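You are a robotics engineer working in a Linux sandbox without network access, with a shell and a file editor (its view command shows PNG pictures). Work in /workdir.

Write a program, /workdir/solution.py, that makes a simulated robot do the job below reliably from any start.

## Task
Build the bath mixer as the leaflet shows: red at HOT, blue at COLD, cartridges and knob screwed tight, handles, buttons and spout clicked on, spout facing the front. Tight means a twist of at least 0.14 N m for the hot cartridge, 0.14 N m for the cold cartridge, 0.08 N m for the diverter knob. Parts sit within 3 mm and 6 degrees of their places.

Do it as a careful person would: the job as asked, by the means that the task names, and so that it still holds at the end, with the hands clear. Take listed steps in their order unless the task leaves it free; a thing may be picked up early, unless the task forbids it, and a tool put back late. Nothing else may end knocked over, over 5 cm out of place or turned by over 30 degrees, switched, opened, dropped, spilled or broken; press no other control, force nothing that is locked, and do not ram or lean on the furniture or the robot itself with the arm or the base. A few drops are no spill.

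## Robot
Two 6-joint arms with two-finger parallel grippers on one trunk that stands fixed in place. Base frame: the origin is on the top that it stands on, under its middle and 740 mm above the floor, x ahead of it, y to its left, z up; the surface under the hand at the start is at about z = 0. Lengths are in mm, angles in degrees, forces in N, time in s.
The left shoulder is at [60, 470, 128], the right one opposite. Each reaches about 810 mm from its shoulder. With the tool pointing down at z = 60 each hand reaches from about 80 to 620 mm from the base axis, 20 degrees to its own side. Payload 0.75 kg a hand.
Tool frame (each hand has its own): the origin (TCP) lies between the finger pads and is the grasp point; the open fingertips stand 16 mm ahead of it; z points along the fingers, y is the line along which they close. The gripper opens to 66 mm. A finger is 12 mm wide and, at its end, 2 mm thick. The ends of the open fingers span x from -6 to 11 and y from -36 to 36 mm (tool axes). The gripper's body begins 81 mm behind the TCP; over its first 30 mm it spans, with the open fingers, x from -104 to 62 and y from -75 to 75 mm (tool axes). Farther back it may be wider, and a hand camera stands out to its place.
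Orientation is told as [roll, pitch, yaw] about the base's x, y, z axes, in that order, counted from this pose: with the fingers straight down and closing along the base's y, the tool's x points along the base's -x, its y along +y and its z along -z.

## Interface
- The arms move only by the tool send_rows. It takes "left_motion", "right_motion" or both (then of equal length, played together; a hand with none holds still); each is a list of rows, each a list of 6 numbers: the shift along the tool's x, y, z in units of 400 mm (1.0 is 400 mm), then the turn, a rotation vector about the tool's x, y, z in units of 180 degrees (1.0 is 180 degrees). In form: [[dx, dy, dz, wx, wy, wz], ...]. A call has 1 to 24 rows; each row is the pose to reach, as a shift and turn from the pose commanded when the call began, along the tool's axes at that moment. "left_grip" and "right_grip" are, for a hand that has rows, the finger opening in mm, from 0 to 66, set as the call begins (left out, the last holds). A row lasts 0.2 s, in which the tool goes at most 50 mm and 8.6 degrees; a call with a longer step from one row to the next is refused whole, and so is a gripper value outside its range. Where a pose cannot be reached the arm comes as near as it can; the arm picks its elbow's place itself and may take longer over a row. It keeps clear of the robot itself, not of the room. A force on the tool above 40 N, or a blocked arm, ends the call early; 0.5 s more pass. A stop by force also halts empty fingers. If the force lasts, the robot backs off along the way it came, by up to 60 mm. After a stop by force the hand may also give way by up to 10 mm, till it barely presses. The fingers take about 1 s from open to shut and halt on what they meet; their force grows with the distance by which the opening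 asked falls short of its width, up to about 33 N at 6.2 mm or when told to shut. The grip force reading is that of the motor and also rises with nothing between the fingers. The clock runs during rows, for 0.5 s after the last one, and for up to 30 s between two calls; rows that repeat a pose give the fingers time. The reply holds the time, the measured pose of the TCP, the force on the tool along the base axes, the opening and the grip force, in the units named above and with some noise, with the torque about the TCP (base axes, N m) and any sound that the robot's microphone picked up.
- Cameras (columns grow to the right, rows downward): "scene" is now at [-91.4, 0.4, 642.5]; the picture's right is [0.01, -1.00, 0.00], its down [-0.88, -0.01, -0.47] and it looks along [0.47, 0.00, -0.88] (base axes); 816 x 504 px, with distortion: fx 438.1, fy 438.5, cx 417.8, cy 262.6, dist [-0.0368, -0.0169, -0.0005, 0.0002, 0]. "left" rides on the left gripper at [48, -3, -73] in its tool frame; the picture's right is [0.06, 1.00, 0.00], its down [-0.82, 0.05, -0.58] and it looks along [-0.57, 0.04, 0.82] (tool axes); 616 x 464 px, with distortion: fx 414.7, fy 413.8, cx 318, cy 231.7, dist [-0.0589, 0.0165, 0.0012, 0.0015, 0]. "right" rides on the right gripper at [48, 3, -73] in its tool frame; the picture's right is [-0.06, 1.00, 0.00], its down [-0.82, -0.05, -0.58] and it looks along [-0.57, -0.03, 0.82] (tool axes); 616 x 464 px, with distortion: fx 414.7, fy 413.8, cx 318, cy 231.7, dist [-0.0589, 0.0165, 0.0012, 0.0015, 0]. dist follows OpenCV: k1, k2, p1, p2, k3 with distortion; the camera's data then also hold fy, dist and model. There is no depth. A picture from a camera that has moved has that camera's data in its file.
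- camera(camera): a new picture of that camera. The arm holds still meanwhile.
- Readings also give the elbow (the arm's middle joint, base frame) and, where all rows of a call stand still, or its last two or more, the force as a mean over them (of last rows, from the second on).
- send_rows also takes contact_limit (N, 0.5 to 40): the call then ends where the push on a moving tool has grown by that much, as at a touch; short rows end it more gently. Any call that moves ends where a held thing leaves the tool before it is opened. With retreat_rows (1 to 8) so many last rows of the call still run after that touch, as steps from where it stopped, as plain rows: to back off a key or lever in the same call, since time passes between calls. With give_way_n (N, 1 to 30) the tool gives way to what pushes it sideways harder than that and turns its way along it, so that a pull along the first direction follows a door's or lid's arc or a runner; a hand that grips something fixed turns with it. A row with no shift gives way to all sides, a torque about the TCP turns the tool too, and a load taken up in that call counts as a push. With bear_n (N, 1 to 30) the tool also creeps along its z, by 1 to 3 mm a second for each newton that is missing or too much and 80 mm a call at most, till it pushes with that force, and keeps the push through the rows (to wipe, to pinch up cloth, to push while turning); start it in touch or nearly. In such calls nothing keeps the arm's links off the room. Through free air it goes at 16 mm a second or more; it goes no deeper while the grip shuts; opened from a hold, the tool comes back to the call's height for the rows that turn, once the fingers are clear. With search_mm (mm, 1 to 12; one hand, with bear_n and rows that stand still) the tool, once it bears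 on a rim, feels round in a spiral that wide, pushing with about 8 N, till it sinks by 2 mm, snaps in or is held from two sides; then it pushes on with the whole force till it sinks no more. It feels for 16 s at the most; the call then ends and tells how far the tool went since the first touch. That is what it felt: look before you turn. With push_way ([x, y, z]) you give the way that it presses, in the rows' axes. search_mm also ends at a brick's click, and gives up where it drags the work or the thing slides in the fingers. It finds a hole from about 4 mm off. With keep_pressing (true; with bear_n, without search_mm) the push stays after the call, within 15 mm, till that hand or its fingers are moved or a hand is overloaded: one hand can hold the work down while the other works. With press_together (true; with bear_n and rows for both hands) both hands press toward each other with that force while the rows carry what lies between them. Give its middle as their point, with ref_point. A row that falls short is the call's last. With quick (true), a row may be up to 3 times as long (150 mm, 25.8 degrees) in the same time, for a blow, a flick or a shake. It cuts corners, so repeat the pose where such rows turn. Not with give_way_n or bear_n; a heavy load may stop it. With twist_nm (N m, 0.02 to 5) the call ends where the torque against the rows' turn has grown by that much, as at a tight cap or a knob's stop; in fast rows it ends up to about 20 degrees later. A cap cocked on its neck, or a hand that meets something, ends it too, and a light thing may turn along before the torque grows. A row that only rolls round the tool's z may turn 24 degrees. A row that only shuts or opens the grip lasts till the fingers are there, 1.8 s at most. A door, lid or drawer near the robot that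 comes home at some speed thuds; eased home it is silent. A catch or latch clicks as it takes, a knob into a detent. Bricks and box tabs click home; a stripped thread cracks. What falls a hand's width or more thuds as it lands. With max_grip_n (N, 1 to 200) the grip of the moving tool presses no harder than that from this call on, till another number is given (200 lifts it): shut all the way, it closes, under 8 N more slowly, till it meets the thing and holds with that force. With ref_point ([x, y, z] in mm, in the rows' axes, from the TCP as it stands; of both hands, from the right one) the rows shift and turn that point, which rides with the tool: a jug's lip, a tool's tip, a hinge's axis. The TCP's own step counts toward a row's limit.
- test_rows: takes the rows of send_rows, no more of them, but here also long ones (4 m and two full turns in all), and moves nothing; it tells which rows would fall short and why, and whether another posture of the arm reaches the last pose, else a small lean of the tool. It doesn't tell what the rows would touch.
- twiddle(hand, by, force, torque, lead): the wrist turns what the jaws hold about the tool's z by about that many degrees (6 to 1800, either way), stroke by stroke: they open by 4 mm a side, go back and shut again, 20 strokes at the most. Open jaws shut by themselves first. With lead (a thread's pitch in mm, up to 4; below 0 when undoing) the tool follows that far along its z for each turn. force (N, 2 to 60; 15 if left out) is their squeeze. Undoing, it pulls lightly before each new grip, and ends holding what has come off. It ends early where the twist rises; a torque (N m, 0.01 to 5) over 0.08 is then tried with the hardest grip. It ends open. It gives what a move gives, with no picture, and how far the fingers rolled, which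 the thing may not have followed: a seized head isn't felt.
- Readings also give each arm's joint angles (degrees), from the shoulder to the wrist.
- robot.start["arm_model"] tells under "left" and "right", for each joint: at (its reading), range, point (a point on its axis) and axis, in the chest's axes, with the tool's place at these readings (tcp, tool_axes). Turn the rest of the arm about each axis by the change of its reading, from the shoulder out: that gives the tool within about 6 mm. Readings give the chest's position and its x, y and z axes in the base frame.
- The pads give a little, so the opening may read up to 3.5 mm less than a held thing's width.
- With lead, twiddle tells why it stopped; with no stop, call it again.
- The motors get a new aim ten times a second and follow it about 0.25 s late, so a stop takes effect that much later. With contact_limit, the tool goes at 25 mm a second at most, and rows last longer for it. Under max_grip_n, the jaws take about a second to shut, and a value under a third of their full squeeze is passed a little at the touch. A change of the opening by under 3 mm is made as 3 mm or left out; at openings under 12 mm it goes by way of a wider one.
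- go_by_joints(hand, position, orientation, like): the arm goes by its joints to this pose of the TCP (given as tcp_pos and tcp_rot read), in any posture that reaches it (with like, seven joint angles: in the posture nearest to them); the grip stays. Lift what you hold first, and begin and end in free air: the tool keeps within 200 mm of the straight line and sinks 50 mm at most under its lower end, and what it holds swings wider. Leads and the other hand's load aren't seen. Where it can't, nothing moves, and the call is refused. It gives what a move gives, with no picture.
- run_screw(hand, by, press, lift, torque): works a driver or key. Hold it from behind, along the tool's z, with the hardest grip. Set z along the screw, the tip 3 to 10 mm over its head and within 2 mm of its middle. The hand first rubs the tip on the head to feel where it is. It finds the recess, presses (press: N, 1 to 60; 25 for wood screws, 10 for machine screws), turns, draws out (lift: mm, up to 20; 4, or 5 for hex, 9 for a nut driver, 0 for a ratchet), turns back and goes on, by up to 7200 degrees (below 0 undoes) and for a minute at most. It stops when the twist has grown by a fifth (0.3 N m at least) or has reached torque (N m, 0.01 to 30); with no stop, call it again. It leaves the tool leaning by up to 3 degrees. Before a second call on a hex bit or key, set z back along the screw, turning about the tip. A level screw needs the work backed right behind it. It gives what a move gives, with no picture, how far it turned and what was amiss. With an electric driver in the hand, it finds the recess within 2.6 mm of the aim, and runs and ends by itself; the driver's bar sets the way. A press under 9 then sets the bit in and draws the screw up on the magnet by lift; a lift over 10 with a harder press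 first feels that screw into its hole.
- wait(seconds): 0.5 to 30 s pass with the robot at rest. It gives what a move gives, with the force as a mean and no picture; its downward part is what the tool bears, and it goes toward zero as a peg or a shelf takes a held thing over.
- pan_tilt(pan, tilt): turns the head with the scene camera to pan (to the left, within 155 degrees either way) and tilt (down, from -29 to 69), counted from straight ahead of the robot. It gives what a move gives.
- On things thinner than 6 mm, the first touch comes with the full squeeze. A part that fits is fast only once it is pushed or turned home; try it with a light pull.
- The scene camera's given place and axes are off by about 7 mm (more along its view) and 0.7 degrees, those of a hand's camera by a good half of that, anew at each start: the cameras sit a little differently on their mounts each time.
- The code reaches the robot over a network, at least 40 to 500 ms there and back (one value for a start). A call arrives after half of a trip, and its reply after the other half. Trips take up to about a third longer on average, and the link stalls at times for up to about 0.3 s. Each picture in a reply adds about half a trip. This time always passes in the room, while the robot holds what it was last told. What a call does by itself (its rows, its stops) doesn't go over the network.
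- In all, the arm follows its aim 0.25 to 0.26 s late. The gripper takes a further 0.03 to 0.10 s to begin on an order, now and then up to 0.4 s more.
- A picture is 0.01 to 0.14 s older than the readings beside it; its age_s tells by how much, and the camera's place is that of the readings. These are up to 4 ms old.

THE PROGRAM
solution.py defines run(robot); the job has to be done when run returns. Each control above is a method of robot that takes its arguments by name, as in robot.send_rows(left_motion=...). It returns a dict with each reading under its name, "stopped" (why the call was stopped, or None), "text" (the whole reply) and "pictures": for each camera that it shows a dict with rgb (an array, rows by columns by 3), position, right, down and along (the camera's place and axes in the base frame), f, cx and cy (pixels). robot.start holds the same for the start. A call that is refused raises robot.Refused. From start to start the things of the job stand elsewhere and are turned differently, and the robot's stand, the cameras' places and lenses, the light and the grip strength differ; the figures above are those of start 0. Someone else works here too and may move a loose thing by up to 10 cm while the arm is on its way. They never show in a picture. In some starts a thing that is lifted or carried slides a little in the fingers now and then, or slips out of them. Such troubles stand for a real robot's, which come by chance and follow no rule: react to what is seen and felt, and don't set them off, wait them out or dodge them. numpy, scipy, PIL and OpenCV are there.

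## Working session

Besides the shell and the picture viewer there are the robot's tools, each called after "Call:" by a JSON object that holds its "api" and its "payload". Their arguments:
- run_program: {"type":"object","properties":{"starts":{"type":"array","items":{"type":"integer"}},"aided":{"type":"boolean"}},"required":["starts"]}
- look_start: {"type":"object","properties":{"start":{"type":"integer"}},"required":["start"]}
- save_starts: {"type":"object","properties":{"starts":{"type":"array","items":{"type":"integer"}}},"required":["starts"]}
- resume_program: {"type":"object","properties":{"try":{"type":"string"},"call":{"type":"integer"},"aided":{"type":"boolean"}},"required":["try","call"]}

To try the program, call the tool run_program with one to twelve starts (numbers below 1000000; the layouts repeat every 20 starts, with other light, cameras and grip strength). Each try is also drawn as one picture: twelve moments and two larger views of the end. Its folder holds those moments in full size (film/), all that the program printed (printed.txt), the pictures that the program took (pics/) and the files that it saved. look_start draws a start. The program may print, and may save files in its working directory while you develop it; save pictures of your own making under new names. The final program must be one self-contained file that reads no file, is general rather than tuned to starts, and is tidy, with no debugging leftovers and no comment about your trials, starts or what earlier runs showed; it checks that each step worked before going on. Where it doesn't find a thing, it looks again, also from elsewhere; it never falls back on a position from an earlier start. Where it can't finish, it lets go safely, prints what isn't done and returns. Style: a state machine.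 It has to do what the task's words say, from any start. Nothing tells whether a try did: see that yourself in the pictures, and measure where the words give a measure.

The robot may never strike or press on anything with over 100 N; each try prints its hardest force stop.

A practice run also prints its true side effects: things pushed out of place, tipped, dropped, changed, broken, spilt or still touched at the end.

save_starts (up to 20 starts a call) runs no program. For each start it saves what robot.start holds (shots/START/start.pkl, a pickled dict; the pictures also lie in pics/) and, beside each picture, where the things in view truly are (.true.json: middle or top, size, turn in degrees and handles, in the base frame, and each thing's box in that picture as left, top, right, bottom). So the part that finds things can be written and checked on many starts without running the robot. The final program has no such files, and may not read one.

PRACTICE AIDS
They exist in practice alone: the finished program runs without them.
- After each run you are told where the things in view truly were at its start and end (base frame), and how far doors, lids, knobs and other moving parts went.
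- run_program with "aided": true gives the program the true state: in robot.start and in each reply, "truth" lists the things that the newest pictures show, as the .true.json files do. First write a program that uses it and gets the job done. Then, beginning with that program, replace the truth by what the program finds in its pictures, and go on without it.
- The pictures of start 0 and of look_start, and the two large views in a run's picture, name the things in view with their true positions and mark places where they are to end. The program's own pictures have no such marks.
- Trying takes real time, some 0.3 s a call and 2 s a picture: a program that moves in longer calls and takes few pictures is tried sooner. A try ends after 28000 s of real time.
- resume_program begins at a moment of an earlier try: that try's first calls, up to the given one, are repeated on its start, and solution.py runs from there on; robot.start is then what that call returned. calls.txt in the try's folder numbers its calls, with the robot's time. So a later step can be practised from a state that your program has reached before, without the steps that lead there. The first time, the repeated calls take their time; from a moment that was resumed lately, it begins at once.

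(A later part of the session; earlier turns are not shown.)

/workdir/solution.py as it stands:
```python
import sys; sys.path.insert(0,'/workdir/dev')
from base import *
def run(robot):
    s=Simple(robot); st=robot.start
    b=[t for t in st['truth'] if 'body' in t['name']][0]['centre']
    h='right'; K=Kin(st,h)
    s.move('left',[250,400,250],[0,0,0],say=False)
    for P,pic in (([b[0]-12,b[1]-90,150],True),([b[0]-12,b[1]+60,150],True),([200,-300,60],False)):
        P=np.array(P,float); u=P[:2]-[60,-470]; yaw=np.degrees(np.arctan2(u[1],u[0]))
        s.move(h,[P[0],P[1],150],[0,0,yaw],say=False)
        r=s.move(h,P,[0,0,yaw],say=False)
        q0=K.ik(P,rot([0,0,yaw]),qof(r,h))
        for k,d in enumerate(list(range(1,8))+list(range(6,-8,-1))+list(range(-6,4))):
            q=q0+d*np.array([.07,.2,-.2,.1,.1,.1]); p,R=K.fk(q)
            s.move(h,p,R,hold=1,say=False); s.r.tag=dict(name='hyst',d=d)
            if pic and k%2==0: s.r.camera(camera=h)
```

```bash
cd /workdir; ls; ls dev src runs; cat build.py 2>/dev/null || cat dev/build.py
```

```text
dev
pics
runs
shots
solution.py
start0
dev:
__pycache__
a1.py
a2.py
base.py
body.py
body2.py
body3.py
bodyfit.py
build.py
fing.py
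fing2.py
lib.py
mont.py
sel.py
src
vis0.py

runs:
002_start1
003_start3
004_start3
005_start3
006_start0
006_start6
import glob,sys,os
d=os.path.dirname(os.path.abspath(__file__))
src='\n\n'.join(open(f).read() for f in sorted(glob.glob(d+'/src/*.py')))
open(d+'/lib.py','w').write(src)
if len(sys.argv)>1:
    if sys.argv[1]=='final': open(d+'/../solution.py','w').write(src)
    else: open(d+'/../solution.py','w').write(src+'\n\n'+open(d+'/'+sys.argv[1]).read())ls: cannot access 'src': No such file or directory
```

```bash
cd /workdir; for f in $(ls src/*.py dev/src/*.py 2>/dev/null); do echo "=== $f"; cat $f; done
```

```text
=== dev/src/00_head.py
"""Builds the bath mixer of the leaflet with two soft arms and three cameras.

Lengths are in mm and angles in degrees. Things are found by fitting their outlines to the edges
in a picture. The mixer body is the gauge for everything else: it corrects the head camera and
calibrates both arms. The job itself is the state machine in class Job, at the end.
"""
from dataclasses import dataclass, field
from enum import Enum, auto
from functools import lru_cache

import cv2
import numpy as np
from scipy.optimize import least_squares
=== dev/src/10_geometry.py
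# ---------------------------------------------------------------- geometry

X, Y, Z = np.eye(3)
DOWN = np.diag([-1.0, 1.0, -1.0])


def norm(v):
    return float(np.linalg.norm(v))


def unit(v):
    return np.asarray(v, float) / (norm(v) + 1e-12)


def wrap(angle, period=360.0):
    return (angle + period / 2) % period - period / 2


def heading(v):
    return float(np.degrees(np.arctan2(v[1], v[0])))


def angle_between(a, b):
    return float(np.degrees(np.arccos(np.clip(unit(a) @ unit(b), -1, 1))))


def rotation(vector):
    """The matrix of a rotation vector."""
    return cv2.Rodrigues(np.radians(np.asarray(vector, float)))[0]


def rotation_vector(matrix):
    skew = np.array([matrix[2, 1] - matrix[1, 2], matrix[0, 2] - matrix[2, 0],
                     matrix[1, 0] - matrix[0, 1]]) / 2
    cosine = (np.trace(matrix) - 1) / 2
    if cosine < -0.99:
        return np.degrees(cv2.Rodrigues(matrix)[0].ravel())
    return unit(skew) * np.degrees(np.arctan2(norm(skew), cosine))


def turn_onto(a, b):
    """The smallest rotation that takes direction a to direction b."""
    return rotation(unit(np.cross(a, b)) * angle_between(a, b))


def orthonormal(matrix):
    u, _, vt = np.linalg.svd(np.asarray(matrix, float))
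    return u @ vt


class Pose:
    """A position p and axes R (columns)."""

    def __init__(self, p=(0, 0, 0), R=np.eye(3)):
        self.p = np.array(p, float)
        self.R = np.array(R, float)

    @staticmethod
    def upright(p, yaw=0.0):
        return Pose(p, rotation(yaw * Z))

    def __matmul__(self, other):
        return Pose(self.p + self.R @ other.p, self.R @ other.R)

    def __call__(self, points):
        return np.asarray(points, float) @ self.R.T + self.p

    def inv(self):
        return Pose(-self.R.T @ self.p, self.R.T)

    def shifted(self, by):
        return Pose(self.p + by, self.R)

    def turned(self, R, about):
        return Pose(about + R @ (self.p - about), R @ self.R)

    def toward(self, other, share):
        turn = rotation_vector(other.R @ self.R.T)
        return Pose(self.p + share * (other.p - self.p), rotation(share * turn) @ self.R)

    @property
    def yaw(self):
        return heading(self.R[:, 0])

    @property
    def tilt(self):
        return angle_between(self.R[:, 2], Z)


@dataclass
class Rod:
    """A solid cylinder from a to b."""
    a: np.ndarray
    b: np.ndarray
    r: float

    def __post_init__(self):
        self.a, self.b = np.array(self.a, float), np.array(self.b, float)
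        self.length = norm(self.b - self.a)
        self.axis = (self.b - self.a) / self.length

    @staticmethod
    def post(r, z0, z1, x=0.0, y=0.0):
        return Rod([x, y, z0], [x, y, z1], r)

    def at(self, pose):
        return Rod(pose(self.a), pose(self.b), self.r)

    def distance(self, points):
        along = (points - self.a) @ self.axis
        off = np.linalg.norm(points - self.a - along[:, None] * self.axis, axis=1) - self.r
        out = np.abs(along - self.length / 2) - self.length / 2
        return np.hypot(np.maximum(off, 0), np.maximum(out, 0)) + np.minimum(np.maximum(off, out), 0)

    def hides(self, points, eye):
        """Which of the points lie behind the rod, seen from the eye."""
        sight = eye - points
        sight /= np.linalg.norm(sight, axis=1)[:, None]
        height, climb = (points - self.a) @ self.axis, sight @ self.axis
        start = points - self.a - height[:, None] * self.axis
        across = sight - climb[:, None] * self.axis
        a, b = (across ** 2).sum(1) + 1e-12, (start * across).sum(1)
        root = np.sqrt(np.maximum(b * b - a * ((start ** 2).sum(1) - self.r ** 2), 0))
        climb = np.where(np.abs(climb) < 1e-9, 1e-9, climb)
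        ends = np.sort([-height / climb, (self.length - height) / climb], axis=0)
        enter = np.maximum(np.maximum((-b - root) / a, ends[0]), 0)
        return np.minimum((-b + root) / a, ends[1]) - enter > 1.5


@dataclass
class Box:
    """A solid box with its middle at pose."""
    pose: Pose
    half: tuple

    def at(self, pose):
        return Box(pose @ self.pose, self.half)

    def distance(self, points):
        out = np.abs((points - self.pose.p) @ self.pose.R) - self.half
        return np.linalg.norm(np.maximum(out, 0), axis=1) + np.minimum(out.max(1), 0)

    def hides(self, points, eye):
        start = (points - self.pose.p) @ self.pose.R
        sight = (eye - points) @ self.pose.R
        sight /= np.linalg.norm(sight, axis=1)[:, None]
        sight = np.where(np.abs(sight) < 1e-9, 1e-9, sight)
        ends = np.sort([(-start - self.half) / sight, (self.half - start) / sight], axis=0)
        return ends[1].min(1) - np.maximum(ends[0].max(1), 0) > 1.5


# A curve is an array with a point and its tangent in each row.

def circle(r, z, count=40, x=0.0, y=0.0):
    a = (np.arange(count) + 0.5) * 2 * np.pi / count
    return np.c_[x + r * np.cos(a), y + r * np.sin(a), z + 0 * a, -np.sin(a), np.cos(a), 0 * a]


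def line(a, b, count=10, trim=0.08):
    a, b = np.array(a, float), np.array(b, float)
    share = np.linspace(trim, 1 - trim, count)[:, None]
    return np.c_[a + share * (b - a), np.tile(unit(b - a), (count, 1))]


def polygon(corners, count=8, trim=0.12):
    return np.vstack([line(a, b, count, trim) for a, b in zip(corners, np.roll(corners, -1, 0))])


def flanks(rod, eye, count=6, end_r=None):
    """The two lines that bound a rod (with end_r, a cone) for the eye."""
    to_eye = eye - rod.a
    to_eye = to_eye - rod.axis * (to_eye @ rod.axis)
    near = min(rod.r / (norm(to_eye) + 1e-9), 0.99)
    side = np.cross(rod.axis, unit(to_eye)) * np.sqrt(1 - near * near)
    spokes = [near * unit(to_eye) + sign * side for sign in (1, -1)]
    return np.vstack([line(rod.a + rod.r * s, rod.b + (end_r or rod.r) * s, count, 0.12) for s in spokes])


def placed(curve, pose):
    return np.c_[pose(curve[:, :3]), curve[:, 3:] @ pose.R.T]


def seen_past(curve, solids, eye):
    """The part of a curve that the solids do not hide."""
    for solid in solids:
        curve = curve[~solid.hides(curve[:, :3], eye)]
    return curve
=== dev/src/20_vision.py
# ---------------------------------------------------------------- pictures and outline fitting

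DIRECTIONS = 12


class View:
    """A picture with the pose of its camera (x right, y down, z along)."""

    def __init__(self, picture):
        self.rgb = np.asarray(picture["rgb"])
        self.height, self.width = self.rgb.shape[:2]
        self.smooth = cv2.GaussianBlur(self.rgb.astype(np.float32), (0, 0), 0.8)
        axes = np.array([picture["right"], picture["down"], picture["along"]], float).T
        self.pose = Pose(picture["position"], orthonormal(axes))
        self.focal = np.array([picture["f"], picture.get("fy", picture["f"])], float)
        self.centre = np.array([picture["cx"], picture["cy"]], float) - 0.5
        self.dist = np.array(picture.get("dist", np.zeros(5)), float)
        self.clear = np.ones((self.height, self.width), bool)
        self._energy = None

    @property
    def eye(self):
        return self.pose.p

    def project(self, points):
        local = (np.asarray(points, float) - self.pose.p) @ self.pose.R
        depth = np.maximum(local[..., 2], 1.0)
        x, y = np.clip(local[..., 0] / depth, -1.6, 1.6), np.clip(local[..., 1] / depth, -1.6, 1.6)
        r2 = np.minimum(x * x + y * y, 2.0)
        k1, k2, p1, p2, k3 = self.dist
        radial = 1 + r2 * (k1 + r2 * (k2 + r2 * k3))
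        bent = [x * radial + 2 * p1 * x * y + p2 * (r2 + 2 * x * x),
                y * radial + p1 * (r2 + 2 * y * y) + 2 * p2 * x * y]
        return np.stack(bent, -1) * self.focal + self.centre

    def rays(self, pixels):
        flat = (np.array(pixels, float).reshape(-1, 1, 2) - self.centre) / self.focal
        flat = cv2.undistortPoints(flat, np.eye(3), self.dist).reshape(-1, 2)
        return np.c_[flat, np.ones(len(flat))] @ self.pose.R.T

    def on_level(self, pixels, z):
        """Where the rays of these pixels meet the level z."""
        rays = self.rays(pixels)
        return self.eye + rays * ((z - self.eye[2]) / np.minimum(rays[:, 2], -1e-3))[:, None]

    def scale(self, point):
        """Pixels to a mm at that point."""
        return self.focal[0] / max((point - self.eye) @ self.pose.R[:, 2], 20.0)

    def shows(self, pixels, margin=3):
        inside = ((pixels > margin) & (pixels < np.array([self.width, self.height]) - 1 - margin)).all(1)
        column, row = np.round(pixels[inside]).astype(int).T
        inside[inside] = self.clear[row, column]
        return inside

    def colours(self, points):
        """The colours of those of the points that are in view."""
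        pixels = self.project(points).reshape(-1, 2)
        column, row = np.round(pixels[self.shows(pixels, 1)]).astype(int).T
        return self.smooth[row, column]

    def trace(self, curve):
        """The pixels of a curve and its normals there."""
        pixels = self.project(curve[:, :3])
        along = self.project(curve[:, :3] + 0.1 * curve[:, 3:]) - pixels
        along /= np.linalg.norm(along, axis=1)[:, None] + 1e-12
        return pixels, np.c_[along[:, 1], -along[:, 0]]

    def energy(self):
        """For each direction a map, from 0 to 1, of how clearly an edge runs across it."""
        if self._energy is None:
            gx, gy = cv2.Sobel(self.smooth, -1, 1, 0) / 8, cv2.Sobel(self.smooth, -1, 0, 1) / 8
            xx, xy, yy = [cv2.transform(m, np.ones((1, 3)) / 3) for m in (gx * gx, gx * gy, gy * gy)]
            maps = []
            for a in np.arange(DIRECTIONS) * np.pi / DIRECTIONS:
                c, s = float(np.cos(a)), float(np.sin(a))
                across = np.maximum(xx * c * c + 2 * xy * c * s + yy * s * s, 0)
                edge = np.maximum(np.sqrt(across) - 2 * np.sqrt(np.maximum(xx + yy - across, 0)) - 0.5, 0)
                maps.append(edge / (edge + 3) * self.clear)
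            self._energy = maps
        return self._energy

    def nearest_edges(self, pixels, normals, reach):
        """The offset along each normal to the likeliest edge within reach, and its strength."""
        steps = np.arange(-reach - 1, reach + 1.01, 0.5)
        along = np.c_[-normals[:, 1], normals[:, 0]]
        profile = 0
        for aside in (-1, 0, 1):
            at = (pixels + aside * along)[:, None] + steps[None, :, None] * normals[:, None]
            profile = profile + cv2.remap(self.smooth, at.astype(np.float32), None, cv2.INTER_CUBIC,
                                          borderMode=cv2.BORDER_REPLICATE) / 3
        slope = np.sqrt(((profile[:, 2:] - profile[:, :-2]) ** 2).mean(2))
        before, here, after = slope[:, :-2], slope[:, 1:-1], slope[:, 2:]
        steps = steps[2:-2]
        peaks = here * ((here >= before) & (here > after))
        merit = peaks / (peaks + 4) * np.exp(-0.5 * (steps / (0.7 * reach)) ** 2)
        best = np.arange(len(pixels)), merit.argmax(1)
        bend = np.minimum(before[best] - 2 * here[best] + after[best], -1e-6)
        return steps[best[1]] + np.clip(0.25 * (before[best] - after[best]) / bend, -0.5, 0.5), peaks[best]


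@dataclass
class Fit:
    """A fitted pose, the share of the outline that lies on edges, and how firm the fit is."""
    pose: Pose
    support: float = 0.0
    count: int = 0
    information: np.ndarray = None


def direction_bins(normals):
    return np.round(np.arctan2(normals[:, 1], normals[:, 0]) * DIRECTIONS / np.pi).astype(int) % DIRECTIONS


def outline_at(view, outline, pose, screens=()):
    return seen_past(placed(outline(pose.inv()(view.eye)), pose), screens, view.eye)


def search(view, outline, guesses, reach, screens=(), blur=1.5, keep=1):
    """Slides each guessed pose up to reach pixels over the picture; gives the best poses."""
    reach = int(reach)
    size, pad = 2 * reach + 1, 2 * reach
    maps = [np.pad(cv2.GaussianBlur(m, (0, 0), blur), pad) for m in view.energy()]
    offsets = np.arange(-reach, reach + 1) / (reach + 1e-9)
    favour = 1 - 0.08 * (offsets[:, None] ** 2 + offsets[None] ** 2)
    found = []
    for guess in guesses:
        curve = outline_at(view, outline, guess, screens)
        pixels, normals = view.trace(curve)
        near = ((pixels > -reach) & (pixels < np.array([view.width, view.height]) - 1 + reach)).all(1)
        if near.sum() < 8:
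            continue
        score = np.zeros((size, size), np.float32)
        for (u, v), k in zip(np.round(pixels[near]).astype(int) + reach, direction_bins(normals[near])):
            score += maps[k][v:v + size, u:u + size]
        score *= favour / len(curve)
        middle = curve[near, :3].mean(0)
        depth = (middle - view.eye) @ view.pose.R[:, 2]
        for _ in range(keep):
            v, u = np.unravel_index(score.argmax(), score.shape)
            there = view.eye + view.rays(view.project(middle) + [u - reach, v - reach])[0] * depth
            found.append((float(score[v, u]), guess.shifted(there - middle)))
            score[max(v - 8, 0):v + 9, max(u - 8, 0):u + 9] = 0
    return [pose for _, pose in sorted(found, key=lambda item: -item[0])[:keep]]


def refine(view, outline, pose, shift, turn, screens=(), reaches=(5, 3, 2), prior=None, pivot=None):
    """Pulls an outline onto the nearest edges.

    shift and turn tell how far the pose may be off the prior, along and about the axes of the
    view's frame; it turns about the pivot.
    """
    prior = prior or pose
    anchor = np.zeros(3) if pivot is None else prior.inv()(pivot)
    stiffness = 1 / np.r_[np.broadcast_to(shift, 3), np.broadcast_to(turn, 3)].clip(1e-3) ** 2
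    fit = Fit(pose)
    for reach in reaches:
        curve = outline_at(view, outline, pose, screens)
        pixels, normals = view.trace(curve)
        shown = view.shows(pixels)
        if shown.sum() < 8:
            return Fit(pose)
        points, pixels, normals = pose.inv()(curve[shown, :3]), pixels[shown], normals[shown]
        offsets, strength = view.nearest_edges(pixels, normals, reach)
        edges = pixels + offsets[:, None] * normals
        for _ in range(3):
            world, centre = pose(points), pose(anchor)
            now = view.project(world)
            miss = ((now - edges) * normals).sum(1)
            slope = np.stack([((view.project(world + 0.01 * axis) - now) * normals).sum(1) / 0.01
                              for axis in (X, Y, Z)], 1)
            jacobian = np.c_[slope, np.radians(np.cross(world - centre, slope))]
            weight = (strength > 2) * strength / (strength + 3) / (1 + (miss / (reach / 4)) ** 2)
            information = jacobian.T @ (jacobian * weight[:, None])
            drift = np.r_[centre - prior(anchor), rotation_vector(pose.R @ prior.R.T)]
            step = -np.linalg.solve(information + np.diag(stiffness),
                                    jacobian.T @ (miss * weight) + stiffness * drift)
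            pose = pose.turned(rotation(step[3:]), centre).shifted(step[:3])
        column, row = np.round(edges).astype(int).clip(0, [view.width - 1, view.height - 1]).T
        clarity = np.array([view.energy()[k][v, u] for k, v, u in zip(direction_bins(normals), row, column)])
        fit = Fit(pose, float(np.mean((np.abs(miss) < 1.0) & (clarity > 0.25))), len(miss), information)
    return fit


def nearer_and_farther(view, poses, depths):
    return [pose.shifted(unit(pose.p - view.eye) * depth) for pose in poses for depth in depths]
=== dev/src/30_body.py
# ---------------------------------------------------------------- the mixer body
# Its frame lies on the table under the middle of the plate, with x to the back and y to HOT.

PLATE = Box(Pose([0, 0, 11]), (72.5, 150, 11))
PORT_TOP = 78.0
PORTS = {"hot": (-12.5, 90.0), "hub": (-12.5, 0.0), "cold": (-12.5, -90.0)}
DIVERTER, DIVERTER_TOP, STUD_TOP = (42.5, 0.0), 69.0, 83.0
BODY_SOLIDS = [Rod.post(20.9, 22, PORT_TOP, *at) for at in PORTS.values()] + [
    Rod([-12.5, -90, 44], [-12.5, 90, 44], 13), Rod([-12.5, 0, 46], [42.5, 0, 46], 9),
    Rod.post(12, 30, DIVERTER_TOP, *DIVERTER)]


def label_corners(side):
    return np.array([[-66.5, 68 * side, 22.2], [-48.5, 68 * side, 22.2],
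                     [-48.5, 112.1 * side, 22.2], [-66.5, 112.1 * side, 22.2]])


def body_outline(eye):
    curves = [circle(12, DIVERTER_TOP, 24, *DIVERTER),
              flanks(Rod.post(2.9, 71, STUD_TOP - 1, *DIVERTER), eye, 4)]
    for name, at in PORTS.items():
        curves += [circle(20.8, PORT_TOP, 40, *at), circle(12, PORT_TOP, 24, *at)]
        if name != "hub":
            curves += [circle(27, 25.8, 40, *at), circle(21.15, 58, 48, *at), circle(21.15, 64, 48, *at),
                       polygon(label_corners(np.sign(at[1])), 7)]
    rounding = 3.3
    for out, along, far, long, count in ((X, Y, 72.5, 150, 28), (-X, Y, 72.5, 150, 28),
                                         (Y, X, 150, 72.5, 14), (-Y, X, 150, 72.5, 14)):
        if eye @ out < far - 10:
            middle = out * (far - rounding) + Z * (22 - rounding)
            edge = flanks(Rod(middle - along * long * 1.2, middle + along * long * 1.2, rounding), eye, count)
            curves.append(edge[edge[:, :3] @ out > far - rounding])
    bores = [circle(10.5, PORT_TOP - 1.5, 24, *at) for at in PORTS.values()]
    return np.vstack([seen_past(np.vstack(curves), BODY_SOLIDS, eye)] + bores)
=== dev/src/40_arm.py
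# ---------------------------------------------------------------- an arm with its gripper and camera

# Corners of the finger on the tool's +y side, from the plane that it closes to: the near and far
# end of the tip, the tip's outer corner, and one point each up its outer and its far edge.
FINGER = np.array([[9.9, 0.07, 16], [0.13, -0.13, 15.6], [9.9, 1.7, 16], [16.05, 15.2, -15], [-22, 6.05, -45]])
OPEN = 66.0
JOINT_LOW = np.array([-170, -95, 14, -100, 8, -170])
JOINT_HIGH = np.array([170, 66, 172, 100, 122, 170])


def fingers(gap):
    return [(FINGER + [0, gap / 2, 0]) * [1, side, 1] for side in (1, -1)]


def finger_outline(gap):
    curves = []
    for near, far, outer, outer_up, far_up in fingers(gap):
        curves += [line(near, far, 10, 0.12), line(near, outer, 2, 0.35),
                   line(outer, outer_up, 24, 0.04), line(far, far_up, 24, 0.04)]
    return np.vstack(curves)


class Chain:
    """The arm's kinematics; joints are heading, shoulder, elbow, forearm roll, wrist, tool roll."""

    def __init__(self, model, chest):
        points = np.array(model["point"], float)
        upper = points[3] - points[1]
        self.shoulder = points[1] + np.round(chest)
        self.upper, self.fore = norm(upper), norm(points[5] - points[3])
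        self.hand = norm(model["tcp"] - points[5])
        self.crook = angle_between(upper, Z) * np.sign(upper @ np.cross(model["axis"][1], Z)) - model["at"][1]

    def forward(self, q):
        plane = rotation(q[0] * Z)
        upper, fore = plane @ rotation((q[1] + self.crook) * Y), plane @ rotation((q[1] + q[2]) * Y)
        R = fore @ rotation(q[3] * Z) @ rotation(q[4] * Y) @ rotation(q[5] * Z)
        return Pose(self.shoulder + self.upper * upper[:, 2] + self.fore * fore[:, 2] + self.hand * R[:, 2], R)

    def span(self, pose):
        """How far the wrist is from the shoulder."""
        return norm(pose.p - self.hand * pose.R[:, 2] - self.shoulder)

    def inverse(self, pose):
        """The joints for a pose, with the elbow up; out of reach, those of the stretched arm."""
        wrist = pose.p - self.hand * pose.R[:, 2] - self.shoulder
        cosine = (wrist @ wrist - self.upper ** 2 - self.fore ** 2) / (2 * self.upper * self.fore)
        bend = np.arccos(np.clip(cosine, -1, 1))
        raised = np.arctan2(self.fore * np.sin(bend), self.upper + self.fore * np.cos(bend))
        shoulder = angle_between(wrist, Z) - np.degrees(raised) - self.crook
        elbow = np.degrees(bend) + self.crook
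        rest = (rotation(heading(wrist) * Z) @ rotation((shoulder + elbow) * Y)).T @ pose.R
        return np.array([heading(wrist), shoulder, elbow, heading(rest[:, 2]),
                         angle_between(rest[:, 2], Z), heading([-rest[2, 0], rest[2, 1]])])
```

```bash
cd /workdir; cat dev/base.py; cat dev/vis0.py; cat dev/mont.py dev/sel.py
```

```text
import numpy as np, pickle, time, cv2
from scipy.spatial.transform import Rotation as Rot
R0=np.diag([-1.,1,-1])
def rot(rpy): return Rot.from_euler('xyz',rpy,degrees=True).as_matrix()@R0
def rpy_of(R): return Rot.from_matrix(R@R0).as_euler('xyz',degrees=True)
def rv(w): return Rot.from_rotvec(np.asarray(w,float),degrees=True).as_matrix()
def rvec(R): return Rot.from_matrix(R).as_rotvec(degrees=True)
class Log:
    """robot proxy that logs every call"""
    def __init__(s,robot):
        s.r=robot; s.start=robot.start; s.Refused=robot.Refused; s.f=open('log.pkl','wb'); s.tag=None
        s.put('start',{},robot.start)
    def put(s,name,kw,r):
        r=dict(r)
        if r.get('pictures'):
            r['pictures']={c:{**p,'rgb':cv2.imencode('.png',p['rgb'])[1].tobytes()} for c,p in r['pictures'].items()}
        pickle.dump((name,kw,r,s.tag),s.f); s.f.flush()
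    def __getattr__(s,name):
        def f(**kw):
            r=getattr(s.r,name)(**kw); s.put(name,kw,r); return r
        return f
def load(run,pics=True):
    out=[]
    with open(run+'/log.pkl','rb') as f:
        while True:
            try: e=pickle.load(f)
            except EOFError: break
            if pics:
                for p in (e[2].get('pictures') or {}).values(): p['rgb']=cv2.imdecode(np.frombuffer(p['rgb'],np.uint8),1)
            out.append(e)
    return out
class Simple:
    def __init__(s,robot):
        s.r=Log(robot); st=s.last=robot.start
        s.cmd={h:(np.array(st[h+'_tcp_pos']),R0.copy()) for h in('left','right')}
    def move(s,h,p,R,grip=None,step=30,hold=0,say=True,**extra):
        p0,Ra=s.cmd[h]; Rb=rot(R) if np.ndim(R)==1 else R
        d=Ra.T@(np.array(p)-p0); w=rvec(Ra.T@Rb)
        n=int(max(1,np.linalg.norm(d)/step+1,np.linalg.norm(w)/8+1))
        if n+hold>24:
            s.move(h,(p0+np.array(p))/2,Ra@rv(w/2),grip,step,0,False); return s.move(h,p,Rb,grip,step,hold,say,**extra)
        rows=[[float(v) for v in np.r_[d*(i+1)/n/400,w*(i+1)/n/180]] for i in range(n)]
        rows+=[rows[-1]]*hold
        kw={h+'_motion':rows,**extra}
        if grip is not None: kw[h+'_grip']=grip
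        s.r.tag=dict(h=h,p=np.array(p,float),R=Rb)
        r=s.last=s.r.send_rows(**kw)
        s.cmd[h]=(np.array(p,float),Rb)
        if say: print(h[0],np.round(p,1),'err',np.round(np.array(r[h+'_tcp_pos'])-p,1),np.round(rvec(rot(r[h+'_tcp_rot'])@Rb.T),1),'F',r[h+'_wrist_force'],r[h+'_moment'],r['stopped'] or '',r['time_s'])
        return r
class Kin:
    """PoE kinematics from arm_model; q has 6 entries (dummy joint dropped), degrees"""
    IDX=[0,1,3,4,5,6]
    def __init__(s,start,h):
        m=start['arm_model'][h]; c=np.array(start['chest position']); s.c=c=np.array([0,0,128.])
        s.at=np.array(m['at'])[s.IDX]; s.pt=np.array(m['point'])[s.IDX]+c
        s.ax=np.array(m['axis'])[s.IDX]; s.ax/=np.linalg.norm(s.ax,axis=1)[:,None]
        s.rng=np.array(m['range'])[s.IDX]
        s.p=np.array(m['tcp'])+c; s.R=Rot.from_matrix(np.array(m['tool_axes']).T).as_matrix()
    def fk(s,q,jac=False):
        R=np.eye(3); t=np.zeros(3); A=[];P=[]
        for a,p,d in zip(s.ax,s.pt,q-s.at):
            A.append(R@a); P.append(R@p+t)
            Q=rv(a*d); t=t+R@(p-Q@p); R=R@Q
        p=R@s.p+t
        if jac:
            A=np.array(A);P=np.array(P)
            return p,R@s.R,np.vstack([np.cross(A,p-P).T*np.pi/180,A.T]),P
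        return p,R@s.R
    def ik(s,p,R,q):
        q=np.array(q,float)
        for _ in range(30):
            a,B,J,_=s.fk(q,True); e=np.r_[p-a,rvec(R@B.T)]
            if np.abs(e).max()<1e-4: break
            q+=np.clip(np.linalg.solve(J.T@J+1e-4*np.eye(6),J.T@e),-15,15)
        return q
def qof(r,h): return np.array(r[h+'_joint angles'])[Kin.IDX]
def pose_of(r,h): return np.array(r[h+'_tcp_pos']),rot(r[h+'_tcp_rot'])
np.set_printoptions(suppress=True,linewidth=200,precision=2)
from base import *
from scipy.optimize import least_squares
class View:
    def __init__(s,pic):
        s.rgb=pic['rgb']; s.c=np.array(pic['position'],float)
        s.R=Rot.from_matrix(np.array([pic['right'],pic['down'],pic['along']]).T).as_matrix()
        s.f=np.array([pic['f'],pic['fy']]); s.pp=np.array([pic['cx'],pic['cy']])-0.5; s.d=np.array(pic['dist'],float)
        s.K=np.array([[s.f[0],0,s.pp[0]],[0,s.f[1],s.pp[1]],[0,0,1]])
        s.img=cv2.GaussianBlur(s.rgb.astype(np.float32),(0,0),0.8); s.H,s.W=s.rgb.shape[:2]; s._E=None
        s.mask=np.ones((s.H,s.W),bool)
    def pix(s,Q):
        z=np.maximum(Q[...,2],1.); x=np.clip(Q[...,0]/z,-1.6,1.6); y=np.clip(Q[...,1]/z,-1.6,1.6); r2=np.minimum(x*x+y*y,2); k1,k2,p1,p2,k3=s.d
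        g=1+r2*(k1+r2*(k2+r2*k3))
        return np.stack([x*g+2*p1*x*y+p2*(r2+2*x*x),y*g+p1*(r2+2*y*y)+2*p2*x*y],-1)*s.f+s.pp
    def proj(s,P,R=None,c=None):
        return s.pix((np.asarray(P,float)-(s.c if c is None else c))@(s.R if R is None else R))
    def ray(s,uv):
        n=cv2.undistortPoints(np.array(uv,float).reshape(-1,1,2),s.K,s.d).reshape(-1,2)
        return np.c_[n,np.ones(len(n))]@s.R.T
    def at(s,uv,z):
        d=s.ray(uv); return s.c+d*((z-s.c[2])/d[:,2])[:,None]
    def energy(s):
        if s._E is None:
            gx=cv2.Sobel(s.img,-1,1,0)/8; gy=cv2.Sobel(s.img,-1,0,1)/8
            a=(gx*gx).mean(2);b=(gx*gy).mean(2);c=(gy*gy).mean(2); E=[]
            for k in range(12):
                t=k*np.pi/12; m=a*np.cos(t)**2+2*b*np.cos(t)*np.sin(t)+c*np.sin(t)**2
                m=np.maximum(m,0); e=np.maximum(np.sqrt(m)-2*np.sqrt(np.maximum(a+c-m,0))-0.5,0)
                E.append((e/(e+3)*s.mask).astype(np.float32))
            s._E=E
        return s._E
    def inside(s,uv,m=3):
        ok=(uv[:,0]>m)&(uv[:,0]<s.W-1-m)&(uv[:,1]>m)&(uv[:,1]<s.H-1-m)
        ok[ok]=s.mask[np.round(uv[ok,1]).astype(int),np.round(uv[ok,0]).astype(int)]
        return ok
    def edges(s,uv,n,w,sig=None):
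        t=np.arange(-w-1,w+1.01,0.5); tg=np.c_[-n[:,1],n[:,0]]; pr=0
        for o in (-1,0,1):
            p=(uv+o*tg)[:,None]+t[None,:,None]*n[:,None]
            pr=pr+cv2.remap(s.img,p[...,0].astype(np.float32),p[...,1].astype(np.float32),cv2.INTER_CUBIC,borderMode=cv2.BORDER_REPLICATE)/3
        g=np.sqrt(((pr[:,2:]-pr[:,:-2])**2).mean(2)); t=t[1:-1]
        pk=np.zeros_like(g); c=g[:,1:-1]; pk[:,1:-1]=c*((c>=g[:,:-2])&(c>g[:,2:]))
        sc=pk/(pk+4)*np.exp(-0.5*(t/(sig or w*0.7))**2)
        k=np.clip(sc.argmax(1),1,len(t)-2); i=np.arange(len(k)); a,b,c=g[i,k-1],g[i,k],g[i,k+1]
        d=t[k]+0.5*np.clip(0.5*(a-c)/np.minimum(a-2*b+c,-1e-6),-1,1)
        return d,pk[i,k]
def normals(v,P,T,R=None,c=None):
    uv=v.proj(P,R,c); t=v.proj(P+0.1*T,R,c)-uv; t/=np.linalg.norm(t,axis=1)[:,None]+1e-12
    return uv,np.c_[t[:,1],-t[:,0]]
def circle(c,r,n=48,a0=0,a1=360):
    a=np.radians(a0+(a1-a0)*(np.arange(n)+.5)/n); u=np.c_[np.cos(a),np.sin(a),0*a]
    return np.asarray(c)+r*u,np.c_[-u[:,1],u[:,0],0*a]
def seg(a,b,n=12,trim=0.06):
    a=np.array(a,float);b=np.array(b,float); t=np.linspace(trim,1-trim,n)[:,None]
    return a+t*(b-a),np.tile((b-a)/np.linalg.norm(b-a),(n,1))
def poly(V,n=12):
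    return cat([seg(V[i],V[(i+1)%len(V)],n) for i in range(len(V))])
def cat(L): return np.vstack([l[0] for l in L]),np.vstack([l[1] for l in L])
def blocked(P,eye,cyls):
    """points hidden from eye by finite cylinders (a,b,r)"""
    hid=np.zeros(len(P),bool); D=eye-P; D=D/np.linalg.norm(D,axis=1)[:,None]
    for a,b,r in cyls:
        a=np.array(a,float);u=np.array(b,float)-a;L=np.linalg.norm(u);u/=L
        o=P-a; oz=o@u; dz=D@u; op=o-oz[:,None]*u; dp=D-dz[:,None]*u
        A=(dp*dp).sum(1)+1e-12;B=(op*dp).sum(1);C=(op*op).sum(1)-r*r; disc=B*B-A*C; sq=np.sqrt(np.maximum(disc,0))
        dz=np.where(np.abs(dz)<1e-9,1e-9,dz); z0=-oz/dz; z1=(L-oz)/dz
        t0=np.maximum(np.maximum((-B-sq)/A,np.minimum(z0,z1)),0); t1=np.minimum((-B+sq)/A,np.maximum(z0,z1))
        hid|=(disc>0)&(t1-t0>1.5)
    return hid
def shift_scores(E,uv,n,W):
    k=np.round(np.arctan2(n[:,1],n[:,0])*12/np.pi).astype(int)%12; S=np.zeros((2*W+1,2*W+1),np.float32)
    for (x,y),j in zip(np.round(uv).astype(int),k): S+=E[j][y:y+2*W+1,x:x+2*W+1]
    return S
def draw(v,uv,col=(0,255,0),z=1,im=None):
    if im is None: im=cv2.resize(v.rgb,None,fx=z,fy=z,interpolation=cv2.INTER_CUBIC)
    for p in (uv+.5)*z-.5:
        if abs(p).max()<5000: cv2.circle(im,(int(p[0]*16),int(p[1]*16)),12,col,-1,cv2.LINE_AA,4)
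    return im
def shot(i,cam): 
    return pickle.load(open(f'/workdir/shots/{i}/start.pkl','rb'))['pictures'][cam]
FING=np.array([[9.9,0.07,16],[0.13,-0.13,15.6],[9.9,1.7,16],[16.05,15.2,-15],[-22,6.05,-45]])
MOUNT={'left':(np.array([48.62,-2.91,-72.64]),np.array([[0.0599,0.9982,-0.0002],[-0.8168,0.0489,-0.5749],[-0.5739,0.0346,0.8182]]).T),
 'right':(np.array([48.46,2.32,-73.13]),np.array([[-0.0598,0.9982,0.0003],[-0.8168,-0.0487,-0.5748],[-0.5738,-0.0346,0.8183]]).T)}
MOUNT={h:(c,Rot.from_matrix(R).as_matrix()) for h,(c,R) in MOUNT.items()}
def finger_model(gap):
    out=[]
    for s in(1,-1):
        A,B,C,D,E=(FING+[0,gap/2,0])*[1,s,1]
        out+=[seg(A,B,10,.12),seg(A,C,2,.35),seg(C,D,24,.04),seg(B,E,24,.04)]
    return cat(out)
def fit_mount(v,h,gap):
    c0,R0_=MOUNT[h]; W=34; v.mask[:]=True; v._E=None; E=[np.pad(cv2.GaussianBlur(e,(0,0),1.5),W) for e in v.energy()]; v._E=None; best=[]
    P,T=finger_model(gap)
    for dz in range(-11,12,2):
        uv,n=normals(v,P,T,R0_,c0+dz*R0_[:,2]); ok=v.inside(uv)&(P[:,2]>0)
        S=shift_scores(E,uv[ok],n[ok],W); y,x=np.unravel_index(S.argmax(),S.shape); best.append((S.max(),dz,x-W,y-W))
    _,dz,x,y=max(best); X=np.r_[R0_@[-x*95/415,-y*95/415,dz],0,0,0]
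    pose=lambda x:(rv(x[3:])@R0_,c0+x[:3])
    for w in (6,3,2):
        uv,n=normals(v,P,T,*pose(X)); ok=v.inside(uv); d,s=v.edges(uv,n,w); ok&=s>3; q=(uv+n*d[:,None])[ok]; n=n[ok]
        def res(x):
            e=((v.proj(P[ok],*pose(x))-q)*n).sum(1)/0.4
            return np.r_[e/np.sqrt(1+np.abs(e)/2)/2,x/[3,3,4,.25,.25,.25]]
        X=least_squares(res,X).x
    return pose(X)
def finger_mask(v,gap,Rm,cm):
    m=np.zeros((v.H,v.W),np.uint8)
    for s in(1,-1):
        A,B,C,D,E=(FING+[0,gap/2,0])*[1,s,1]
        t=np.linspace(0,1,12)[:,None]
        uv=v.proj(np.vstack([E+(B-E)*t,A,C+(D-C)*t*1.25]),Rm,cm)
        uv=np.vstack([uv,[[308+s*700,uv[-1,1]],[308+s*700,900],[uv[0,0],900]]])
        cv2.fillPoly(m,[np.round(uv).astype(np.int32)],1)
    v.mask=cv2.dilate(m,np.ones((9,9),np.uint8))==0; v._E=None
def sil(a,b,r,eye,n=10,trim=.08):
    a=np.array(a,float);b=np.array(b,float);u=(b-a)/np.linalg.norm(b-a); e=eye-a; e=e-u*(e@u); d=np.linalg.norm(e); e/=d
    k=min(r/d,.99); w=np.cross(u,e)*np.sqrt(1-k*k)
    return [seg(a+r*(k*e+s*w),b+r*(k*e+s*w),n,trim) for s in(1,-1)]
def hand_views(run,mounts=None):
    L=load(run); last=L[0][2]; out=[]; mounts={}
    for h in('left','right'): mounts[h]=fit_mount(View(last['pictures'][h]),h,last[h+'_finger_gap'])
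    for i,(n,kw,r,tag) in enumerate(L):
        if 'left_tcp_pos' in r: last=r
        for h,pic in (r.get('pictures') or {}).items():
            if h=='scene': continue
            v=View(pic); Rm,cm=mounts[h]; v.h=h; v.i=i; v.tag=tag or {}; v.read=last; v.gap=last[h+'_finger_gap']; v.truth=r.get('truth')
            Rt=v.R@MOUNT[h][1].T; pt=v.c-Rt@MOUNT[h][0]; v.tool2=(pt,Rt); pt,Rt=v.tool=pose_of(last,h); v.mount=(Rm,cm)
            v.R=Rt@Rm; v.c=pt+Rt@cm; finger_mask(v,v.gap,Rm,cm); out.append(v)
    return out
def coarse(v,model,W=60,rolls=(-4,-2,0,2,4),dzs=(-12,-6,0,6,12)):
    E=[np.pad(cv2.GaussianBlur(e,(0,0),2),W) for e in v.energy()]; best=[]
    P,T=model(v.c)
    for ro in rolls:
        for dz in dzs:
            R=v.R@rv([0,0,ro]); c=v.c+dz*v.R[:,2]; uv,n=normals(v,P,T,R,c)
            ok=(uv[:,0]>0)&(uv[:,0]<v.W-1)&(uv[:,1]>0)&(uv[:,1]<v.H-1)
            if ok.sum()<20: continue
            S=shift_scores(E,uv[ok],n[ok],W); y,x=np.unravel_index(S.argmax(),S.shape); best.append((S.max(),ro,dz,x-W,y-W))
    if not best: return 0
    s,ro,dz,x,y=max(best); R=v.R@rv([0,0,ro]); c=v.c+dz*v.R[:,2]; uv=v.proj(P,R,c); ok=v.inside(uv)
    if ok.sum()<20: return 0
    q=uv[ok]+[x,y]
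    o=least_squares(lambda p:np.r_[(v.proj(P[ok],rv(p[3:])@R,c+p[:3])-q).ravel()/10,p/[5,5,5,2,2,2]],np.zeros(6)).x
    v.R=rv(o[3:])@R; v.c=c+o[:3]; return s
from base import *
import sys
def pics(run):
    out=[]
    for i,(n,kw,r,tag) in enumerate(load(run)):
        if n=='camera':
            out.append((i,r['pictures'][kw['camera']],tag,kw['camera']))
    return out
def montage(ims,labels,cols,fn,scale=1):
    o=[]
    for im,l in zip(ims,labels):
        im=cv2.resize(im,None,fx=scale,fy=scale,interpolation=cv2.INTER_AREA if scale<1 else cv2.INTER_CUBIC) if scale!=1 else im.copy()
        cv2.putText(im,str(l),(4,16),0,0.5,(255,255,0),1); o.append(im)
    H=max(i.shape[0] for i in o);W=max(i.shape[1] for i in o)
    o=[np.pad(i,((0,H-i.shape[0]),(0,W-i.shape[1]),(0,0))) for i in o]
    while len(o)%cols: o.append(0*o[0])
    cv2.imwrite(fn,np.vstack([np.hstack(o[k:k+cols]) for k in range(0,len(o),cols)])[...,::-1])
if __name__=='__main__':
    P=pics(sys.argv[1]); a,b=int(sys.argv[2]),int(sys.argv[3]); P=P[a:b]
    montage([p[1]['rgb'] for p in P],[f"{a+k}/{p[0]} {(p[2] or {}).get('name','')}" for k,p in enumerate(P)],int(sys.argv[4]),'/workdir/pics/a.png',float(sys.argv[5]))
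from mont import *
P=pics(sys.argv[1]); ks=[int(k) for k in sys.argv[2].split(',')]
crop=[int(v) for v in sys.argv[5].split(',')] if len(sys.argv)>5 else [0,0,2000,2000]
g=float(sys.argv[6]) if len(sys.argv)>6 else 1
montage([((P[k][1]['rgb'][crop[1]:crop[3],crop[0]:crop[2]]/255.)**g*255).astype(np.uint8) for k in ks],[f"{k}/{P[k][0]} {(P[k][2] or {}).get('name','')}" for k in ks],int(sys.argv[3]),'/workdir/pics/a.png',float(sys.argv[4]))
```

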